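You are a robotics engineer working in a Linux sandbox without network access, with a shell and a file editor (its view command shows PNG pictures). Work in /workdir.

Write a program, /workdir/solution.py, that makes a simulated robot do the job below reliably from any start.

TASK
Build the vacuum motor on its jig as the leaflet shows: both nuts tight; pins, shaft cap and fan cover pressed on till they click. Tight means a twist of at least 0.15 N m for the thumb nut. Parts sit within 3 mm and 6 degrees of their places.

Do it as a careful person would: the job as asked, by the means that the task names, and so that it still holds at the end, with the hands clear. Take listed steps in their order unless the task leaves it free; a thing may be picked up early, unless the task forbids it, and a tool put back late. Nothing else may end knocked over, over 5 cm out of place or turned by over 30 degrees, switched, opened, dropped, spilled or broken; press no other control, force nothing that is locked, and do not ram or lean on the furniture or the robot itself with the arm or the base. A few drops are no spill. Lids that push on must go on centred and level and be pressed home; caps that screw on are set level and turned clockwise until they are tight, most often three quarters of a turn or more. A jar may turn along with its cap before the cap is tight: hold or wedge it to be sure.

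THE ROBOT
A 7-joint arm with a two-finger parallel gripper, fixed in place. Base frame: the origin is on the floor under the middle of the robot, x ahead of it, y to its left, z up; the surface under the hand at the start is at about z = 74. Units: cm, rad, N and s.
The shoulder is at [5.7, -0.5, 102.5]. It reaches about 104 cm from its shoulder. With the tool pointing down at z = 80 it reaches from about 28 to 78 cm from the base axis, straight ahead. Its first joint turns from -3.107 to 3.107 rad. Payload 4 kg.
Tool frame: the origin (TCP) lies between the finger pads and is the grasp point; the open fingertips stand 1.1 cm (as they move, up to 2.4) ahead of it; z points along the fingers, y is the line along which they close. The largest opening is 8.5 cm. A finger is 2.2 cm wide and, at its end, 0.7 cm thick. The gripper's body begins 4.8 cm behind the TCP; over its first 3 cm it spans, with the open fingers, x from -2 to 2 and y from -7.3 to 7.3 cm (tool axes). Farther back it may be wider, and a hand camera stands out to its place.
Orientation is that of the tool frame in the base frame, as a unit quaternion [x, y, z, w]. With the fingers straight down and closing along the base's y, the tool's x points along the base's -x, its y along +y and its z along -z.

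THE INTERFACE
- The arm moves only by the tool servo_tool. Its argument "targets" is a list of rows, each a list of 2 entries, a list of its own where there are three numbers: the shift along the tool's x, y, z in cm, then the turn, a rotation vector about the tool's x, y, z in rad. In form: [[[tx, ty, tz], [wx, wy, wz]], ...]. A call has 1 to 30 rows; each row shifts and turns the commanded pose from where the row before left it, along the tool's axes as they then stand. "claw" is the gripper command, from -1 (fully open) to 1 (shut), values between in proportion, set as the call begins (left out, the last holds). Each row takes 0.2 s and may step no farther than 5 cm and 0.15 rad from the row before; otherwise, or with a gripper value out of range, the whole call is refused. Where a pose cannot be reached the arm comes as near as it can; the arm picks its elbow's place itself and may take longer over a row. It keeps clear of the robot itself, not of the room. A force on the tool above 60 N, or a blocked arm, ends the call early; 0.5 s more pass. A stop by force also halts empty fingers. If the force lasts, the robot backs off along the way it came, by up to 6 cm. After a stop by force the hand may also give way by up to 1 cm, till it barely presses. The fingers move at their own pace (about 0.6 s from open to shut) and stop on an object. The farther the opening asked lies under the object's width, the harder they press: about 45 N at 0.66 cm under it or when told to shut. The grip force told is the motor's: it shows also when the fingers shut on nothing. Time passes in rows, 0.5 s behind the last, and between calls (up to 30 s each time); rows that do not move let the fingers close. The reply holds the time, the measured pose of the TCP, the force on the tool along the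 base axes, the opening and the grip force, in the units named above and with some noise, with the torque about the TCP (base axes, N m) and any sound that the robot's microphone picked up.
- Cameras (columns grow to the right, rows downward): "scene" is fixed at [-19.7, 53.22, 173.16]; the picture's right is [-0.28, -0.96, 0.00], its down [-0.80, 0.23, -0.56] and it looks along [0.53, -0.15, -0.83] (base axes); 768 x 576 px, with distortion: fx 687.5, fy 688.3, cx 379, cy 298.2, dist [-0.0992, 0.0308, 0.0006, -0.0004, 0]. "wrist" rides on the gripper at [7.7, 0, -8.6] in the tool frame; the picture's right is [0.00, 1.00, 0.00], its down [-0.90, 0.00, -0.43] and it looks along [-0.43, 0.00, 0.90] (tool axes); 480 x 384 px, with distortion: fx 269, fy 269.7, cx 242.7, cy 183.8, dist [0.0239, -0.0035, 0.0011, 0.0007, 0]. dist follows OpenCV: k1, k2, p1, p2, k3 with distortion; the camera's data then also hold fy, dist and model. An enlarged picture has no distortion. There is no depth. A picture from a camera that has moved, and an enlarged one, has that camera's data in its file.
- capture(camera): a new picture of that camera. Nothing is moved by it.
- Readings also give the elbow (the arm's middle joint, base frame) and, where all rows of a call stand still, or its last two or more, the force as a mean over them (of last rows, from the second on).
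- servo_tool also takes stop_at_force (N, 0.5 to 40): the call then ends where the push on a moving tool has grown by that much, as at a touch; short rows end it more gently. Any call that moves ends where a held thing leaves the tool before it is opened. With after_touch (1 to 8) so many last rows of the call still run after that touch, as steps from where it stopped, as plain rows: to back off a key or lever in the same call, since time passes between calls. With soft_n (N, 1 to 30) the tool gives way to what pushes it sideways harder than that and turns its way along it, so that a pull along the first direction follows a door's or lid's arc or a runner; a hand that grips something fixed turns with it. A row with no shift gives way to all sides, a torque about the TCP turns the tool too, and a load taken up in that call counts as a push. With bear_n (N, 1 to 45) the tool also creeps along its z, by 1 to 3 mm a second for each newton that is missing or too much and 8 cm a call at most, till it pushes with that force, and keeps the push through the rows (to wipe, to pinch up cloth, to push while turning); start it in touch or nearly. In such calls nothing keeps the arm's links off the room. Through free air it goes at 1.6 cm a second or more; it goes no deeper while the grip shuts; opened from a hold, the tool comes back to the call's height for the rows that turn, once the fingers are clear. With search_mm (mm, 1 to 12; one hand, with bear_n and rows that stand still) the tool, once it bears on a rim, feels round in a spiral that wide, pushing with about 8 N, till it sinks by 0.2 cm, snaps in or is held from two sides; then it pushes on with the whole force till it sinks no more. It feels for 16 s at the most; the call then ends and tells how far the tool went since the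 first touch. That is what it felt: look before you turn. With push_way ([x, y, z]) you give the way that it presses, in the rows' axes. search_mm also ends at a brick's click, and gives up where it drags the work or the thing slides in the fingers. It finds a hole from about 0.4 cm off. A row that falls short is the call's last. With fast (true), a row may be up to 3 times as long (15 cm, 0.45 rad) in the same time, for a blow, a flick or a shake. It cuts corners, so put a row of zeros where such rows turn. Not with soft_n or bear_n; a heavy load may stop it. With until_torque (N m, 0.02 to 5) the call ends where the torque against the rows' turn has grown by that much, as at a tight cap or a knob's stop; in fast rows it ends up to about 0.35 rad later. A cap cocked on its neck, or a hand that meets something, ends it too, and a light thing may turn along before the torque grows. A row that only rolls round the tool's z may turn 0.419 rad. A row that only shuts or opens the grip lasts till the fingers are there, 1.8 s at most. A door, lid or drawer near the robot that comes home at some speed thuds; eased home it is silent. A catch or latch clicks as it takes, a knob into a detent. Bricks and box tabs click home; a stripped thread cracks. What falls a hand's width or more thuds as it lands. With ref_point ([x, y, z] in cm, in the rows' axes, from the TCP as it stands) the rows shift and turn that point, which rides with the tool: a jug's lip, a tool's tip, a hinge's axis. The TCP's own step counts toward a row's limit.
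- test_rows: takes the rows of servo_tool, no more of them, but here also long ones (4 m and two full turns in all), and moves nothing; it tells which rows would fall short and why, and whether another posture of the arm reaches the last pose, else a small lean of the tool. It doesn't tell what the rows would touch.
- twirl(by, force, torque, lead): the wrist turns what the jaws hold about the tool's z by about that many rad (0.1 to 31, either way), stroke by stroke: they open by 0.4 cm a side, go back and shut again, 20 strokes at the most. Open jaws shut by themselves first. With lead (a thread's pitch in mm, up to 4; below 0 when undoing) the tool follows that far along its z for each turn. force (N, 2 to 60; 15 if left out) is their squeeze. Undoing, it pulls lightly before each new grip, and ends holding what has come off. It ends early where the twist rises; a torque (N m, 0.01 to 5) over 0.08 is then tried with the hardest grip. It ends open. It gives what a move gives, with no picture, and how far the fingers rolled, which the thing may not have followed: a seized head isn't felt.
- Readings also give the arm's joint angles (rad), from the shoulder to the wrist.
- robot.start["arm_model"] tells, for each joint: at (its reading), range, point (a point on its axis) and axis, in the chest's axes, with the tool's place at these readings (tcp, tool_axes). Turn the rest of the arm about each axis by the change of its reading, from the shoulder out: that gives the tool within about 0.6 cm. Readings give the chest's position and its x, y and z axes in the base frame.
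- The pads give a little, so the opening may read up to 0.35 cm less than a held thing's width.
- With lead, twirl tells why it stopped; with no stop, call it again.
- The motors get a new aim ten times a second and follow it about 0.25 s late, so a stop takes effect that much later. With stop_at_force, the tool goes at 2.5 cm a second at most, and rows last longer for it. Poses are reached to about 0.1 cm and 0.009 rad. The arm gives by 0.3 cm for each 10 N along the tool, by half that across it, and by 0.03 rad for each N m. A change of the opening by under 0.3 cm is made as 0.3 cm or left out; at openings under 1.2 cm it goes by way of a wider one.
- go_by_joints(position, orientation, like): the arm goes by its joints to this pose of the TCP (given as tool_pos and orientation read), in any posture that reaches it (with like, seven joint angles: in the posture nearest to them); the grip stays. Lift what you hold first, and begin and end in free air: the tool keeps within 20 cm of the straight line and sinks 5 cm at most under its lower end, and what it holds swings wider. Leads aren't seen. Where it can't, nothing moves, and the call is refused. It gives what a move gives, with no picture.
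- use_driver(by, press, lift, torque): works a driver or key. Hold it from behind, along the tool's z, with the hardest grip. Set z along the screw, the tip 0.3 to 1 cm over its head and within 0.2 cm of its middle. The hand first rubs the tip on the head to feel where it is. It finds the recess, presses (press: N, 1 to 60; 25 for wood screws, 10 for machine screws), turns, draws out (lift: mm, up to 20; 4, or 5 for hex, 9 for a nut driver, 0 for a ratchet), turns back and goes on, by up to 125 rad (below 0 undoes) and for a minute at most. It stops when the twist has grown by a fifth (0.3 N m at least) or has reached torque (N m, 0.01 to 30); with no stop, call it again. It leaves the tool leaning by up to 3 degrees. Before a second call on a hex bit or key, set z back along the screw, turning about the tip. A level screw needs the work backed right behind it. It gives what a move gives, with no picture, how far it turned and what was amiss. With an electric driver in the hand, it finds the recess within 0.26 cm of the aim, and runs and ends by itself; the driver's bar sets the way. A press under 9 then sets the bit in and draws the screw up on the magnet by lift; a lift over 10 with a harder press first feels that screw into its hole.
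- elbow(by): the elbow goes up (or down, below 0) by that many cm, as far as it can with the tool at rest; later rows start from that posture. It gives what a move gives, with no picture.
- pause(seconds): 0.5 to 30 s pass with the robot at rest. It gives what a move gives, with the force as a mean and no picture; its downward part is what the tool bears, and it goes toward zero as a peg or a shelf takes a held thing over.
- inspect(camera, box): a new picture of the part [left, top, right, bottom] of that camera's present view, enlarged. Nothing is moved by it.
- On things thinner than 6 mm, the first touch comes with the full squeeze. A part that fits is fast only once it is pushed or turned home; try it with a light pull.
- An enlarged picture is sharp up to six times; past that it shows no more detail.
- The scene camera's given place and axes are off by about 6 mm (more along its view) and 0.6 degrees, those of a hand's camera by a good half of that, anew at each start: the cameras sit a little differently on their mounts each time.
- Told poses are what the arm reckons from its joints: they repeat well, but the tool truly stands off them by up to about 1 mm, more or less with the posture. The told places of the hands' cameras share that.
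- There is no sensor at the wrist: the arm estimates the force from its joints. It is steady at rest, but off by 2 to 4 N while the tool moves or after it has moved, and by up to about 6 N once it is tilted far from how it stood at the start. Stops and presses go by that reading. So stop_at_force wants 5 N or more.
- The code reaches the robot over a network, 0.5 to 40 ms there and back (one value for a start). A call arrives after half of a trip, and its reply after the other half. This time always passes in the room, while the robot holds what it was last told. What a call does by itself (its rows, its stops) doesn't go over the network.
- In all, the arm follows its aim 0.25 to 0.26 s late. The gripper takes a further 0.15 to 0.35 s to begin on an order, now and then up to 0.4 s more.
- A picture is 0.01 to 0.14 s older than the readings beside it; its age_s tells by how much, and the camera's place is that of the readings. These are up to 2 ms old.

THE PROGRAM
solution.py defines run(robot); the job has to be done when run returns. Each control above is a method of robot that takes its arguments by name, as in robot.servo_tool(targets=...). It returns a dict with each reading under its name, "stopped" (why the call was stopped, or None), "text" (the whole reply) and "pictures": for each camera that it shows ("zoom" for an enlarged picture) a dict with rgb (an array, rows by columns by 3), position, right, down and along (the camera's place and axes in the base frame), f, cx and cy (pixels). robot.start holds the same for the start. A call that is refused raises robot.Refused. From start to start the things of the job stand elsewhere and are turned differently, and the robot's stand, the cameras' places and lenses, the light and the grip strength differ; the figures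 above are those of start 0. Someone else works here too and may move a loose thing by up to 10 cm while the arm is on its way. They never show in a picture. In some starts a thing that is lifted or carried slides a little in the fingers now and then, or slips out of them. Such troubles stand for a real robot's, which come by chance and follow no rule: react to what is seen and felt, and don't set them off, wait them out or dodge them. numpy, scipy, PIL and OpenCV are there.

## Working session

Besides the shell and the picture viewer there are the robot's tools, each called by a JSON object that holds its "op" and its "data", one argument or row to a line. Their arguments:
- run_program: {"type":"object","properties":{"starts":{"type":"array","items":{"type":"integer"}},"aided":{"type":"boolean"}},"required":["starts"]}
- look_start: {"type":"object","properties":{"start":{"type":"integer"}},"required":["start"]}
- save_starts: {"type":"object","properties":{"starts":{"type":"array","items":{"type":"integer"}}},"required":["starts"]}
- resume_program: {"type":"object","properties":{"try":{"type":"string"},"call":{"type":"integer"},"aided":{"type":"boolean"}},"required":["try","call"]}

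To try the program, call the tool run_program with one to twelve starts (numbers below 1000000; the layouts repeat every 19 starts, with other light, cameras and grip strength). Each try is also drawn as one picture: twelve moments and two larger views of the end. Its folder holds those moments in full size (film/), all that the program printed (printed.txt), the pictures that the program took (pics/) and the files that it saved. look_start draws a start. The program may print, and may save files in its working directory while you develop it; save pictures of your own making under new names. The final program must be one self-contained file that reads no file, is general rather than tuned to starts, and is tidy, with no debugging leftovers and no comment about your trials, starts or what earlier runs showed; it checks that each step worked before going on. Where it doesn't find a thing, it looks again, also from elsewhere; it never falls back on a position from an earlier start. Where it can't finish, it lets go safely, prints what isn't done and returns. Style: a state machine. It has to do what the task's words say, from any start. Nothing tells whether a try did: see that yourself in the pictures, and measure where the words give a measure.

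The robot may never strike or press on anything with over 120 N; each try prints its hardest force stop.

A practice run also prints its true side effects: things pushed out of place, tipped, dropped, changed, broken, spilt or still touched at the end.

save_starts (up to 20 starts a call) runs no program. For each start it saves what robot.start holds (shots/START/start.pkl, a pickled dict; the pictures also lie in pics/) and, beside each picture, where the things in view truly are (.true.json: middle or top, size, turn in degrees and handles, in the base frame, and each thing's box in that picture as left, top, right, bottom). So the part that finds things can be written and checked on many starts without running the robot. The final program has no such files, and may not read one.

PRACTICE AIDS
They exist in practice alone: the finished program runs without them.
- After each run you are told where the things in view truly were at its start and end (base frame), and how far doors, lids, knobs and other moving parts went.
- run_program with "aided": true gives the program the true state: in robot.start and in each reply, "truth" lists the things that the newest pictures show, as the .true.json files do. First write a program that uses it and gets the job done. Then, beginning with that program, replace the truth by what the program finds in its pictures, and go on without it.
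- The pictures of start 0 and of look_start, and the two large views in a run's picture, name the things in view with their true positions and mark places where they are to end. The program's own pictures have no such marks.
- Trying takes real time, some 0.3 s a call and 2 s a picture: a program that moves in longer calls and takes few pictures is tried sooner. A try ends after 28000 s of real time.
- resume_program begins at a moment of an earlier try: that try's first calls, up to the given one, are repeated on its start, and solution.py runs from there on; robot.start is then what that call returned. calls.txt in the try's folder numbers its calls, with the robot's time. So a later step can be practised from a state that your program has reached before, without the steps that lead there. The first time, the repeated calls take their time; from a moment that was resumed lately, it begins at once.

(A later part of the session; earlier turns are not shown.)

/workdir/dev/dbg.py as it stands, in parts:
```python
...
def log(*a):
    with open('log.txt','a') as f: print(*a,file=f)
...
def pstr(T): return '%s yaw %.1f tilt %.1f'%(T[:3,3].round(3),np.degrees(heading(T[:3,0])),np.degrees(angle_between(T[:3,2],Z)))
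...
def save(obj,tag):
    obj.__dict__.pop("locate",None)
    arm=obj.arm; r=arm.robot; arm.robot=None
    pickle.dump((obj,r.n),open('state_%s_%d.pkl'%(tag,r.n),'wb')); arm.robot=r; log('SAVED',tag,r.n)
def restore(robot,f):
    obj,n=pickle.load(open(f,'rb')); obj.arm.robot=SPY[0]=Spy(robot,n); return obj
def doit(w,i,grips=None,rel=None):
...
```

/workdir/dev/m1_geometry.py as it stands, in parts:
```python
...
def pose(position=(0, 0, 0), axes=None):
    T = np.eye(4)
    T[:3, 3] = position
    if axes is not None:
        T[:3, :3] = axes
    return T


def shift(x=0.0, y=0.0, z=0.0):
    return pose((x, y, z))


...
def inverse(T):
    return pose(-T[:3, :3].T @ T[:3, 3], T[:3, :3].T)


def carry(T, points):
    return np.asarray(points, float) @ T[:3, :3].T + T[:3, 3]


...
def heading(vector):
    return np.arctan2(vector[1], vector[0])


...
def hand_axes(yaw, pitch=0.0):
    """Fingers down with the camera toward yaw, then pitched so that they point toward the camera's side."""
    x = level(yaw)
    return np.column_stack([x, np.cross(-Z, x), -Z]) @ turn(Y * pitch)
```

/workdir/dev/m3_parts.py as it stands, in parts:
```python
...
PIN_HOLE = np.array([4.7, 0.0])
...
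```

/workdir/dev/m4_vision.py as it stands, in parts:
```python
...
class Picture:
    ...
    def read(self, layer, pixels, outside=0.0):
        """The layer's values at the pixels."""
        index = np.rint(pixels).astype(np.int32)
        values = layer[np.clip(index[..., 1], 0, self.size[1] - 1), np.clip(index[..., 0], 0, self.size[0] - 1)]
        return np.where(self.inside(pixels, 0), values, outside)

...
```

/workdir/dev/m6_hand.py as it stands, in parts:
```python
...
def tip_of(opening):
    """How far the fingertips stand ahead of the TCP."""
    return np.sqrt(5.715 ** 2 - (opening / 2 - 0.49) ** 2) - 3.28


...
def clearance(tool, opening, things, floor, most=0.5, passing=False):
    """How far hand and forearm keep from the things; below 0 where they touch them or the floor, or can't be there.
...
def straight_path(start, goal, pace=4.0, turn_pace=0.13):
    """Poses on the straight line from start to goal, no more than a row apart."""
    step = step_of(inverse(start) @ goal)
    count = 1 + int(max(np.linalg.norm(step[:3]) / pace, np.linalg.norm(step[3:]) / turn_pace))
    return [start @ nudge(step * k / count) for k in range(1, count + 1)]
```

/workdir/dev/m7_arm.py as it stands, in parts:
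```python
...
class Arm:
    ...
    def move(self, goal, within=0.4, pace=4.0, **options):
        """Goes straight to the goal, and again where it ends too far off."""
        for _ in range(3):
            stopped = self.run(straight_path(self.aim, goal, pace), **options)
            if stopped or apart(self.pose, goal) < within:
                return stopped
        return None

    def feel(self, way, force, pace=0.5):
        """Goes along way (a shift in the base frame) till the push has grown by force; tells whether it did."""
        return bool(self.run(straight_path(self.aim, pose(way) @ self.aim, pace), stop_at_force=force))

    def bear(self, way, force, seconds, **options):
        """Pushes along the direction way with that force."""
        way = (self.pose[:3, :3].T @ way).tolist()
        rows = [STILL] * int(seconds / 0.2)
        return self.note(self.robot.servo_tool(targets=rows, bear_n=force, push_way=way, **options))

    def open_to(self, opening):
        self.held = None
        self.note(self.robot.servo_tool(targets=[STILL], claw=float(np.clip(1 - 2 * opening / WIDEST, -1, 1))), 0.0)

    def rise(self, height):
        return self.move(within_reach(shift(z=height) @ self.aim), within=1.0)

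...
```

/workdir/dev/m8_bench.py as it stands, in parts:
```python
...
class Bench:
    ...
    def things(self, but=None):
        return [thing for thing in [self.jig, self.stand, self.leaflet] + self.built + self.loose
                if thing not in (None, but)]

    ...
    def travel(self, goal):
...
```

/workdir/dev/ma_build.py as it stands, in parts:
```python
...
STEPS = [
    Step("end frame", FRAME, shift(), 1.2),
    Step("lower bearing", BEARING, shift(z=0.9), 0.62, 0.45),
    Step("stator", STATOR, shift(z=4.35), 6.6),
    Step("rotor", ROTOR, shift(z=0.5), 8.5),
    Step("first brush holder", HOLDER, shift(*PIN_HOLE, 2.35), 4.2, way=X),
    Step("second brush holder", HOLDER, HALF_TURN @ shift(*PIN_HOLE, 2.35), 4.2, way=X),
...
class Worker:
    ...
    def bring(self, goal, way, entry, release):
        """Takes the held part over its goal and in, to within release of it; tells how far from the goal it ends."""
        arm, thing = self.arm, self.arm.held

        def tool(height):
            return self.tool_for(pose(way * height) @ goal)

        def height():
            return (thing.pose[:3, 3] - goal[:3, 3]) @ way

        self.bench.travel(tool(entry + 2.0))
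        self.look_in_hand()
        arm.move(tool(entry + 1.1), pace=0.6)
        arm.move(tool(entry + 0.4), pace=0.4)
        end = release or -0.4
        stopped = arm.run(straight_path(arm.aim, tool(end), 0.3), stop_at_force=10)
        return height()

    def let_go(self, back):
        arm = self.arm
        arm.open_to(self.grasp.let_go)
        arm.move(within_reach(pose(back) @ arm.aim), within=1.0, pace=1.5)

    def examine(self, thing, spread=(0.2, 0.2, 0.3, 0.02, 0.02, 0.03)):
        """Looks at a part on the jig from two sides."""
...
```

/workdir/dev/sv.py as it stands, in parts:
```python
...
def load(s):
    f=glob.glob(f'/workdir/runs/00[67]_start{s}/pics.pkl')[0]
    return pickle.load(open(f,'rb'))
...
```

```bash
cd /workdir; python - <<'EOF'
s=open('dev/ma_build.py').read()
old=s[s.index("        end = release or -0.4"):s.index("    def let_go")]
new='''        end = release or -0.4
        arm.run(straight_path(arm.aim, tool(end), 0.3), stop_at_force=10)
        for _ in range(2):
            if height() > release + 0.2:
                arm.bear(-way, 10, 0.4, search_mm=3)
            if height() > release + 0.2:
                arm.feel(way * (end - height()), 10, 0.3)
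        return height()

'''
s=s.replace(old,new)
open('dev/ma_build.py','w').write(s)
EOF
cat > solution.py <<'EOF'
import sys; sys.path.insert(0,'/workdir/dev')
from dbg import *
def run(robot):
    w=restore(robot,'/workdir/runs/017_start0/state_held4_245.pkl'); arm,b=w.arm,w.bench
    st=STEPS[4]; goal=b.built[0].pose@st.place; way=goal[:3,0]; th=arm.held
    for off in ((0,0,-.12),(0,.25,0),(0,-.15,.2),(0,0,0)):
        log('OFF',off); h=w.bring(goal@shift(*off),way,st.entry,0); log('HEIGHT',h,pstr(inverse(goal)@th.pose))
        if off!=(0,0,0): arm.move(pose(way*(6-h))@arm.aim,pace=1,stop_at_force=30)
    w.let_go(4*Z); b.loose.remove(th); b.built.append(th); th.pose=goal
    w.examine(th); log('REL',pstr(inverse(goal)@th.pose))
    doit(w,5)
EOF
```

```text
(no output)
```

{"op": "resume_program", "data": {
  "try": "017_start0",
  "call": 245
}}

```text
start 0: the program ran to its end; ended at 547 s after 54 calls; force stops 0; side effects: none; picture: runs/018_start0/film.png
truly, at the start (base frame, cm): end frame middle [25.2, 42.9, 79.8], turned -14.0 degrees; wound stator middle [13.8, 56.0, 76.3], turned -139.0 degrees; wound rotor middle [55.9, 0.4, 76.0], turned -8.0 degrees; fan bracket middle [23.2, 70.0, 75.5], turned -80.0 degrees; shaft spacer middle [35.6, 48.5, 74.5], turned -54.0 degrees; fan impeller middle [40.8, 56.9, 75.0], turned -44.0 degrees; flanged collar middle [48.6, 22.7, 74.5], turned -15.0 degrees; inlet seal middle [54.6, 43.1, 74.5], turned 122.0 degrees; motor bearing middle [35.4, 21.6, 74.4], turned 52.0 degrees; brush holder middle [29.1, 31.4, 74.7], turned 56.0 degrees; motor bearing middle [67.5, -3.2, 74.4], turned 170.0 degrees; brush holder middle [48.9, 46.7, 74.7], turned -140.0 degrees; shaft cap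 middle [62.3, 38.0, 74.7], turned 169.0 degrees; fan cover middle [80.7, 10.7, 76.7], turned -14.0 degrees; lock pin middle [67.4, 5.3, 74.6], turned -108.0 degrees; lock pin middle [54.7, 48.3, 74.6], turned 79.0 degrees
truly, at the end (base frame, cm): end frame middle [46.3, 35.0, 81.2], turned -45.0 degrees; wound stator middle [46.3, 35.0, 82.1], turned 135.0 degrees; wound rotor middle [46.3, 35.1, 82.9], turned 135.0 degrees; fan bracket middle [23.2, 70.0, 75.5], turned -80.0 degrees; shaft spacer middle [35.6, 48.5, 74.5], turned -54.0 degrees; fan impeller middle [40.8, 56.9, 75.0], turned -44.0 degrees; flanged collar middle [48.6, 22.7, 74.5], turned -15.0 degrees; inlet seal middle [54.6, 43.1, 74.5], turned 122.0 degrees; brush holder middle [49.3, 32.1, 78.5], turned -45.0 degrees; brush holder middle [43.3, 37.9, 78.5], turned 135.0 degrees; shaft cap middle [62.3, 38.0, 74.7], turned 169.0 degrees; fan cover middle [80.7, 10.7, 76.7], turned -14.0 degrees; lock pin middle [54.7, 48.3, 74.6], turned 79.0 degrees; thumb nut middle [50.4, 11.0, 74.9], turned -92.0 degrees; thumb nut middle [45.4, 14.1, 74.9], turned 79.0 degrees; leaflet middle [71.6, 53.0, 87.3], turned -51.0 degrees
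```

```bash
cd /workdir; grep -v -E "^#[0-9]+ servo [0-9]+  t" runs/018*/log.txt | grep -v claw | cut -c1-420 | head -60
```

```text
OFF (0, 0, -0.12)
FIT f0247_01 brush holder step [-0.01   0.001  0.005 -0.    -0.001 -0.   ] borne 0.87 [38.595 42.623 77.556] yaw 135.0 tilt 0.1
#250 servo 18 {'stop_at_force': 10} t 433.4 [38.66, 42.64, 80.49] F [-1.5, 1.4, 0.3] o 2.0 q [1.4, 0.9, 0.6, 1.5, -0.2, 0.9, -1.6] stopped in row 9: the force on the tool changed by as much as was asked; the commanded pose now lies on the row's line, as far along as the tool got {'stopped in row 9': "the force on the tool changed by as much as was asked; the commanded pose now lies on the row's line, as far along as 
#251 servo 2 {'bear_n': 10, 'push_way': [0.97, 0.01, 0.26], 'search_mm': 3} t 439.6 [41.14, 40.16, 80.69] F [-0.9, 1.4, -0.5] o 2.0 q [1.3, 0.9, 0.6, 1.5, -0.2, 0.9, -1.5] stopped in row 2: it sank and bears again, or is held from two sides; the commanded pose is now the measured one {'mean force': [-4.42, 4.21, 1.01], 'the tool went since the first touch': [2.46, -2.49, 0.2], 'stopped in row 2': 'it sank and bears a
   TEXT wrist_force: [-0.9, 1.4, -0.5] / mean force: [-4.42, 4.21, 1.01] / wrist_torque: [-0.21, -0.22, -0.19] / grip_force: 44.9 / the tool went since the first touch: [2.46, -2.49, 0.2] / stopped in row 2: it sank and bears again, or is held from two sides; the commanded pose is now the measured one
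HEIGHT -0.044961612021541524 [-0.045 -0.057  0.048] yaw 0.2 tilt 2.2
#252 servo 8 {'stop_at_force': 30} t 442.8 [36.83, 44.38, 80.73] F [0.6, 1.2, 0.2] o 2.0 q   
OFF (0, 0.25, 0)
FIT f0254_02 brush holder step [ 0.003  0.004 -0.015 -0.     0.002  0.003] borne 0.87 [38.481 42.535 77.797] yaw 135.0 tilt 0.2
#257 servo 18 {'stop_at_force': 10} t 450.7 [41.0, 40.13, 80.5] F [-0.7, 5.6, -0.4] o 2.0 q   
HEIGHT -0.052058076572523516 [-0.052  0.066 -0.032] yaw 0.3 tilt 0.3
#258 servo 8 {'stop_at_force': 30} t 453.8 [36.74, 44.04, 80.45] F [-0.6, -0.1, -0.4] o 2.0 q   
OFF (0, -0.15, 0.2)
FIT f0260_03 brush holder step [-0.002  0.001  0.     0.    -0.001 -0.001] borne 0.86 [38.735 42.769 77.966] yaw 135.0 tilt 0.1
#263 servo 18 {'stop_at_force': 10} t 459.8 [38.66, 42.75, 80.66] F [-1.3, 1.5, -1.7] o 2.0 q [1.4, 0.9, 0.6, 1.4, -0.2, 0.9, -1.6] stopped in row 9: the force on the tool changed by as much as was asked; the commanded pose now lies on the row's line, as far along as the tool got {'stopped in row 9': "the force on the tool changed by as much as was asked; the commanded pose now lies on the row's line, as far along as
#264 servo 2 {'bear_n': 10, 'push_way': [0.97, 0.01, 0.26], 'search_mm': 3} t 467.1 [41.14, 40.22, 80.53] F [-1.7, 1.1, -1.6] o 2.0 q [1.3, 0.9, 0.6, 1.5, -0.2, 0.9, -1.6] stopped in row 2: it sank and bears again, or is held from two sides; the commanded pose is now the measured one {'mean force': [-5.29, 4.22, -1.68], 'the tool went since the first touch': [2.48, -2.51, -0.14], 'stopped in row 2': 'it sank and bear
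   TEXT wrist_force: [-1.7, 1.1, -1.6] / mean force: [-5.29, 4.22, -1.68] / wrist_torque: [-0.16, -0.19, -0.02] / grip_force: 44.2 / the tool went since the first touch: [2.48, -2.51, -0.14] / stopped in row 2: it sank and bears again, or is held from two sides; the commanded pose is now the measured one
HEIGHT -0.10174108757191158 [-0.102 -0.082 -0.022] yaw -0.0 tilt 0.7
#265 servo 8 {'stop_at_force': 30} t 470.2 [36.84, 44.55, 80.47] F [0.2, 0.2, -2.0] o 2.0 q   
OFF (0, 0, 0)
FIT f0267_04 brush holder step [-0.001  0.002 -0.002 -0.    -0.001  0.001] borne 0.87 [38.655 42.647 77.737] yaw 134.9 tilt 0.2
#270 servo 18 {'stop_at_force': 10} t 476.3 [38.68, 42.57, 80.53] F [-0.7, 0.2, -0.4] o 2.0 q [1.4, 0.9, 0.6, 1.4, -0.2, 0.9, -1.6] stopped in row 9: the force on the tool changed by as much as was asked; the commanded pose now lies on the row's line, as far along as the tool got {'stopped in row 9': "the force on the tool changed by as much as was asked; the commanded pose now lies on the row's line, as far along as
#271 servo 2 {'bear_n': 10, 'push_way': [0.97, 0.01, 0.26], 'search_mm': 3} t 495.5 [41.07, 40.05, 80.93] F [-2.4, 8.1, -5.4] o 2.0 q   {'mean force': [-4.87, 5.42, -1.98], 'the tool went since the first touch': [-0.03, -0.14, 0.39]}
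   TEXT wrist_force: [-2.4, 8.1, -5.4] / mean force: [-4.87, 5.42, -1.98] / wrist_torque: [0.31, -0.14, 0.24] / grip_force: 44.8 / the tool went since the first touch: [-0.03, -0.14, 0.39]
HEIGHT -0.12925037825718091 [-0.129  0.109  0.383] yaw 0.2 tilt 0.7
FIT f0277_05 brush holder step [-0.025 -0.084 -0.062 -0.001 -0.002  0.002] borne 0.88 [42.997 38.229 77.727] yaw 135.1 tilt 0.2
REL [-0.043  0.078 -0.063] yaw 0.1 tilt 0.1
=== STEP second brush holder
FIT f0280_06 brush holder step [ 0.01  -0.063  0.006 -0.     0.     0.   ] borne 0.93 [29.486 31.852 73.969] yaw 55.7 tilt 0.0
FIT f0283_07 brush holder step [-0.006  0.063 -0.001  0.    -0.     0.   ] borne 0.87 [29.48  31.915 73.969] yaw 55.7 tilt 0.0
#284 servo 2 {'stop_at_force': 15} t 519.3 [30.65, 33.72, 78.09] F [-1.9, 0.3, 1.3] o 3.04 q   
#285 servo 5 {'stop_at_force': 12} t 520.9 [30.65, 33.75, 76.54] F [-0.5, 0.1, 1.0] o 3.04 q   
FIT f0288_08 brush holder step [-0.04   0.015  0.004  0.     0.001 -0.009] borne 0.78 [29.433 31.841 77.042] yaw 56.2 tilt 0.0
SAVED held5 288
FIT f0290_09 brush holder step [-0.003 -0.002 -0.003 -0.     0.     0.   ] borne 0.76 [54.065 27.354 77.733] yaw -44.6 tilt 0.2
#293 servo 18 {'stop_at_force': 10} t 534.8 [51.27, 30.13, 80.35] F [1.8, -4.1, -0.9] o 2.0 q   
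HEIGHT -0.04097907593421986
FIT f0299_10 brush holder step [ 0.002  0.102 -0.073  0.001  0.001  0.006] borne 0.86 [49.674 31.775 77.72 ] yaw -44.7 tilt 0.1
REL [-0.072  0.076 -0.074] yaw 0.3 tilt 0.1
SAVED s5 299
```

```bash
cd /workdir
python - <<'EOF'
s=open('dev/ma_build.py').read()
old=s[s.index("        for _ in range(2):\n            if height() > release"):s.index("    def let_go")]
new='''        for search in ({}, {"search_mm": 3}, {"search_mm": 5}):
            for _ in range(3):
                before = height()
                if before < release + 0.2:
                    return before
                arm.bear(-way, 12, 0.4 if search else 1.0, **search)
                if height() > before - 0.15:
                    break
                if height() > release + 0.2:
                    arm.feel(way * (end - height()), 10, 0.3)
        return height()

    def press(self, point, down, opening, others):
        """Presses with the fingertips on a level face at point; tells how far under that it ends and if it clicked."""
        arm, bench = self.arm, self.bench
        bearing = heading(point - SHOULDER)
        choices = []
        for yaw in np.linspace(-2.4, 2.4, 49):
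            tool = pose(point + Z * tip_of(opening), hand_axes(bearing + yaw))
            gap = min(clearance(shift(z=z) @ tool, opening, others, bench.floor, 0.5) for z in (0.3, 2, 5))
            choices.append((gap - 0.05 * abs(yaw), tool))
        tool = max(choices, key=lambda choice: choice[0])[1]
        bench.travel(shift(z=down + 4) @ tool)
        arm.open_to(opening)
        arm.move(shift(z=down + 0.6) @ tool, stop_at_force=10)
        arm.feel(-Z * (down + 1.0), 8, 0.3)
        for force in (10, 20, 30, 45):
            arm.bear(-Z, force, 1.6)
            print(force, arm.pose[2, 3] - tool[2, 3])
        arm.rise(4.0)

'''
s=s.replace(old,new).replace("shift(*PIN_HOLE, 2.35)","shift(*PIN_HOLE, 2.36)")
open('dev/ma_build.py','w').write(s)
EOF
cat > solution.py <<'EOF'
import sys; sys.path.insert(0,'/workdir/dev')
from dbg import *
MA.print=log
def run(robot):
    w=restore(robot,'/workdir/runs/018_start0/state_s5_299.pkl'); arm,b=w.arm,w.bench
    fr=b.built[0]; w.examine(fr,(.1,.1,.05,0,0,.02))
    for i in (6,7):
        th=doit(w,i); goal=fr.pose@STEPS[i].place
        w.press(carry(goal,[0,0,2.6]),1.0,0.0,b.things(but=th)); th.pose=goal; arm.open_to(8.5)
        w.examine(th); log('REL',pstr(inverse(goal)@th.pose)); save(w,'p%d'%i)
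EOF
```

```text
(no output)
```

{"op": "resume_program", "data": {
  "try": "018_start0",
  "call": 299
}}

```text
start 0: the program crashed; ended at 607 s after 37 calls; force stops 0; side effects: vm pin1 is still touched; picture: runs/019_start0/film.png
truly, at the start (base frame, cm): end frame middle [25.2, 42.9, 79.8], turned -14.0 degrees; wound stator middle [13.8, 56.0, 76.3], turned -139.0 degrees; wound rotor middle [55.9, 0.4, 76.0], turned -8.0 degrees; fan bracket middle [23.2, 70.0, 75.5], turned -80.0 degrees; shaft spacer middle [35.6, 48.5, 74.5], turned -54.0 degrees; fan impeller middle [40.8, 56.9, 75.0], turned -44.0 degrees; flanged collar middle [48.6, 22.7, 74.5], turned -15.0 degrees; inlet seal middle [54.6, 43.1, 74.5], turned 122.0 degrees; motor bearing middle [35.4, 21.6, 74.4], turned 52.0 degrees; brush holder middle [29.1, 31.4, 74.7], turned 56.0 degrees; motor bearing middle [67.5, -3.2, 74.4], turned 170.0 degrees; brush holder middle [48.9, 46.7, 74.7], turned -140.0 degrees; shaft cap middle [62.3, 38.0, 74.7], turned 169.0 degrees; fan cover middle [80.7, 10.7, 76.7], turned -14.0 degrees; lock pin middle [67.4, 5.3, 74.6], turned -108.0 degrees; lock pin middle [54.7, 48.3, 74.6], turned 79.0 degrees
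truly, at the end (base frame, cm): end frame middle [46.3, 35.0, 81.2], turned -45.0 degrees; wound stator middle [46.3, 35.0, 82.1], turned 135.0 degrees; wound rotor middle [46.3, 35.1, 82.9], turned 135.0 degrees; fan bracket middle [23.2, 70.0, 75.5], turned -80.0 degrees; shaft spacer middle [35.6, 48.5, 74.5], turned -54.0 degrees; fan impeller middle [40.8, 56.9, 75.0], turned -44.0 degrees; flanged collar middle [48.6, 22.7, 74.5], turned -15.0 degrees; inlet seal middle [54.6, 43.1, 74.5], turned 122.0 degrees; brush holder middle [43.3, 37.9, 78.5], turned 135.0 degrees; shaft cap middle [62.3, 38.0, 74.7], turned 169.0 degrees; fan cover middle [80.7, 10.7, 76.7], turned -14.0 degrees; lock pin middle [67.4, 5.3, 74.6], turned -108.0 degrees; lock pin middle [37.8, 42.8, 90.7], turned 129.0 degrees; thumb nut middle [50.4, 11.0, 74.9], turned -92.0 degrees; thumb nut middle [45.4, 14.1, 74.9], turned 79.0 degrees; leaflet middle [71.6, 53.0, 87.3], turned -51.0 degrees
Traceback (most recent call last):
  File "solution.py", line 8, in run
    th=doit(w,i); goal=fr.pose@STEPS[i].place
  File "/workdir/dev/dbg.py", line 75, in doit
    log('HEIGHT',w.bring(goal,way,st.entry,st.release))
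                 ~~~~~~~^^^^^^^^^^^^^^^^^^^^^^^^^^^^^^
  File "/workdir/dev/ma_build.py", line 96, in bring
    self.bench.travel(tool(entry + 2.0))
    ~~~~~~~~~~~~~~~~~^^^^^^^^^^^^^^^^^^^
  File "/workdir/dev/m8_bench.py", line 58, in travel
    self.regroup()
    ~~~~~~~~~~~~^^
  File "/workdir/dev/m8_bench.py", line 68, in regroup
    arm.note(arm.robot.go_by_joints(position=place.tolist(), orientation=axes.tolist(),
             ~~~~~~~~~~~~~~~~~~~~~~^^^^^^^^^^^^^^^^^^^^^^^^^^^^^^^^^^^^^^^^^^^^^^^^^^^^
  File "/workdir/dev/dbg.py", line 31, in g
    try: r=f(**k)
           ~^^^^^
Refused: it found no way there; nothing moved
```

```bash
cd /workdir; cat > dev/lg.sh <<'EOF'
#!/bin/bash
# compact log of a run
f=$(ls -d /workdir/runs/${1}* | tail -1)/log.txt
grep -v -E "^   TEXT|^#[0-9]+ servo [0-9]+  t .* q   $|claw" $f | sed -E "s/ q +\{'mean force[^],]*,[^],]*,[^],]*\]\}//; s/ q +$//; s/stopped in row ([0-9]+): the force on the tool changed.*/TOUCH row \1/; s/\{'stop_at_force': ([0-9]+)\}/saf\1/; s/ t [0-9.]+ / /; s/'push_way': [^]]*\]//; s/ +/ /g" | cut -c1-${2:-220}
EOF
dev/lg.sh 019 260
```

```text
FIT f0303_01 end frame step [ 0.019 0.049 -0.007 0. 0. 0.005] borne 0.64 [46.367 35.041 75.435] yaw 135.3 tilt 0.0
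=== STEP first lock pin
FIT f0306_02 lock pin step [-0.008 -0.016 0.001 0. -0. 0.009] borne 0.73 [55.013 49.58 74.577] yaw 79.3 tilt 90.0
=== FETCH lock pin
FIT f0309_03 lock pin step [-0.016 -0.016 -0. 0. -0. -0. ] borne 0.81 [54.997 49.564 74.577] yaw 79.3 tilt 90.0
#310 servo 2 saf15 [54.59, 47.53, 78.12] F [-1.4, 0.0, 0.5] o 2.2
#311 servo 5 saf12 [54.59, 47.5, 76.59] F [0.3, 1.0, 0.5] o 2.2
FIT f0314_04 lock pin step [-0.04 0.017 0.045 -0. 0.003 0.004] borne 0.76 [55.033 49.531 77.593] yaw 96.9 tilt 90.2
FIT f0316_05 lock pin step [-0.01 -0.001 0.018 0. 0.003 0.002] borne 0.75 [21.606 53.577 76.696] yaw 62.8 tilt 90.2
#319 servo 4 saf10 [20.62, 51.84, 76.61] F [0.2, -1.3, 6.3] o 1.16
HEIGHT -0.04386086007554013
FIT f0323_06 lock pin step [ 0.096 0.02 0.001 0. -0. 0.006] borne 0.73 [21.737 53.645 74.561] yaw 60.5 tilt 90.0
FIT f0326_07 lock pin step [-0.008 -0.022 0. 0. -0. 0.001] borne 0.70 [21.728 53.623 74.562] yaw 60.5 tilt 90.0
#327 servo 2 saf15 [19.97, 50.7, 78.11] F [-2.0, 1.4, -1.3] o 2.12
#328 servo 4 saf12 [19.97, 50.68, 76.6] F [-2.2, 0.9, -1.9] o 2.12
FIT f0331_08 lock pin step [-0.003 0.003 -0.054 0.001 0.009 -0.003] borne 0.64 [21.731 53.627 77.652] yaw 38.3 tilt 90.5
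SAVED held6 331
#332 servo 24 [36.4, 43.56, 91.01] F [-0.1, 1.9, -0.6] o 1.16 q {'out of reach, approached as far as the arm can': 'row 17 (row 17: joint 7 at its end (1 is at the shoulder); short by 0.9 cm and 0.087 rad)'}
#333 servo 6 [36.24, 43.49, 92.1] F [-0.7, 0.4, -1.3] o 1.16 q {'out of reach, approached as far as the arm can': 'row 1 (row 1: joint 6, 7 at its end (1 is at the shoulder); short by 2.3 cm and 0.0 rad)'}
#334 servo 5 [36.23, 43.39, 92.81] F [-1.4, 0.9, -1.2] o 1.16 q {'out of reach, approached as far as the arm can': 'row 1 (row 1: joint 6, 7 at its end (1 is at the shoulder); short by 3.3 cm and 0.0 rad)'}
#335 servo 5 [36.19, 43.38, 93.06] F [-0.7, 0.7, -0.8] o 1.16 q {'out of reach, approached as far as the arm can': 'row 1 (row 1: joint 6, 7 at its end (1 is at the shoulder); short by 3.6 cm and 0.0 rad)'}
#336 go_by_joints REFUSED it found no way there; nothing moved
```

```bash
cd /workdir; python - <<'EOF'
import pickle,numpy as np
s=pickle.load(open('shots/0/start.pkl','rb')); m=s['arm_model']; print(m)
import sys; sys.path.insert(0,'dev')
from dbg import *
w,n=pickle.load(open('runs/019_start0/state_held6_331.pkl','rb'))
print(w.arm.reply['joint angles'], w.arm.reply['elbow'], w.arm.reply.keys()); print(w.grasp.tool, w.arm.pose)
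goal=w.bench.built[0].pose@STEPS[6].place
EOF
grep -A3 "^#33[2]" runs/019*/log.txt | cut -c1-100; tail -5 runs/019*/calls.txt | cut -c1-600
```

```text
{'at': [-0.55257, 0.39724, -1.08088, 1.57115, 0.35465, 1.38701, 2.57995], 'range': [[-3.05433, 3.05433], [-2.19911, 2.19911], [-3.05433, 3.05433], [0.03491, 2.53073], [-3.05433, 3.05433], [-2.04204, 2.04204], [-3.05433, 3.05433]], 'point': [[6.0, 0.0, -12.84], [5.72, -0.46, 0.0], [12.31, -5.27, 19.4], [18.95, -9.02, 39.02], [36.02, 2.42, 35.44], [44.83, 7.98, 33.5], [44.83, 8.0, 16.76]], 'axis': [[0.0, 0.0, 1.0], [0.5249, 0.8512, 0.0], [-0.3293, 0.2031, -0.9221], [-0.4456, 0.8276, 0.3414], [-0.8324, -0.5234, 0.1823], [-0.5323, 0.8466, -0.0001], [-0.0004, -0.0001, 1.0]], 'slides': [False, False, False, False, False, False, False], 'tcp': [44.83, 8.0, 2.55], 'tool_axes': [[-1.0, 0.0004, -0.0004], [0.0004, 1.0, 0.0001], [0.0004, 0.0001, -1.0]]}
[1.782, 0.801, 0.442, 2.306, -0.075, -0.625, -0.45] [0.22, 29.91, 131.62] dict_keys(['stopped', 'text', 'time', 'tool_pos', 'orientation', 'wrist_force', 'wrist_torque', 'opening', 'grip_force', 'joint angles', 'elbow', "joints allow a turn about the tool's z of", 'chest position', 'chest axes', 'pictures'])
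[[-0.707  0.     0.707 -2.075]
 [-0.     1.    -0.    -0.   ]
 [-0.707  0.    -0.707  3.372]
 [ 0.     0.     0.     1.   ]] [[ 0.352  0.871  0.342 20.043]
 [ 0.614 -0.491  0.618 50.675]
 [ 0.706 -0.007 -0.708 79.616]
 [ 0.     0.     0.     1.   ]]
#332 servo 24  t 604.5 [36.4, 43.56, 91.01] F [-0.1, 1.9, -0.6] o 1.16 q   {'out of reach, approache
#333 servo 6  t 605.4 [36.24, 43.49, 92.1] F [-0.7, 0.4, -1.3] o 1.16 q   {'out of reach, approached
#334 servo 5  t 606.1 [36.23, 43.39, 92.81] F [-1.4, 0.9, -1.2] o 1.16 q   {'out of reach, approache
#335 servo 5  t 606.9 [36.19, 43.38, 93.06] F [-0.7, 0.7, -0.8] o 1.16 q   {'out of reach, approache
331 596.4 s inspect
332 604.5 s servo_tool
333 605.4 s servo_tool
334 606.1 s servo_tool
335 606.9 s servo_tool
```

```bash
cd /workdir; grep -B1 -h "go_by" runs/0*/log.txt | cut -c1-200 | head -20; grep -h -B1 go_by runs/00[4-7]_start0/calls.txt | head -12
```

```text
#1 servo 2  t 0.9 [44.84, 8.0, 108.05] F [0.7, 0.6, -1.9] o 8.52 q   
#2 go_by 0 {'position': [51.05, 9.28, 110.0]} t 9.0 [51.02, 9.29, 109.97] F [0.9, 1.0, -0.9] o 8.52 q   
--
#1 servo 2  t 0.9 [46.46, -22.57, 108.02] F [-1.1, 1.4, 0.1] o 8.52 q   
#2 go_by 0 {'position': [46.17, -22.41, 110.0]} t 8.8 [46.17, -22.39, 109.99] F [-0.1, 0.8, -0.3] o 8.52 q   
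--
#1 servo 2  t 1.0 [44.78, 10.31, 108.01] F [0.2, -1.4, -0.4] o 8.53 q   
#2 go_by 0 {'position': [50.46, 11.82, 110.0]} t 7.8 [50.47, 11.87, 110.03] F [1.6, -2.8, -1.6] o 8.53 q   
--
#66 servo 2  t 68.7 [-2.7, 66.51, 107.98] F [1.2, -2.5, -1.5] o 8.53 q   
#67 go_by 0 {'position': [22.67, 42.87, 110.0]} t 72.0 [22.64, 42.88, 110.0] F [0.4, -1.8, -1.4] o 8.53 q   
#68 servo 2  t 73.0 [22.63, 42.89, 109.99] F [0.5, -1.8, -1.4] o 8.53 q   {'mean force': [0.49, -1.79, -1.39]}
#69 go_by 0 {'position': [22.67, 42.87, 110.0]} t 73.8 [22.63, 42.89, 109.99] F [0.5, -1.8, -1.4] o 8.53 q   
--
#1 servo 2  t 0.9 [38.81, 21.67, 108.38] F [0.0, -0.1, -0.1] o 8.52 q   {'mean force': [0.01, -0.04, -0.03]}
#2 go_by 0 {'position': [44.38, 25.35, 110.0]} t 8.4 [44.36, 25.35, 109.97] F [-3.8, 0.1, 0.0] o 8.52 q   
--
#57 servo 2  t 62.5 [7.03, 36.62, 108.0] F [-3.1, -0.4, -0.6] o 8.52 q   
#58 go_by 0 {'position': [22.67, 42.87, 110.0]} t 64.6 [22.65, 42.89, 109.96] F [-3.3, 0.0, -1.3] o 8.52 q   
#59 servo 2  t 65.5 [22.63, 42.87, 110.05] F [-3.1, 0.0, -1.3] o 8.52 q   {'mean force': [-3.07, 0.01, -1.3]}
1 8.3 s go_by_joints
--
1 8.1 s go_by_joints
--
1 0.9 s servo_tool
2 8.9 s go_by_joints
```

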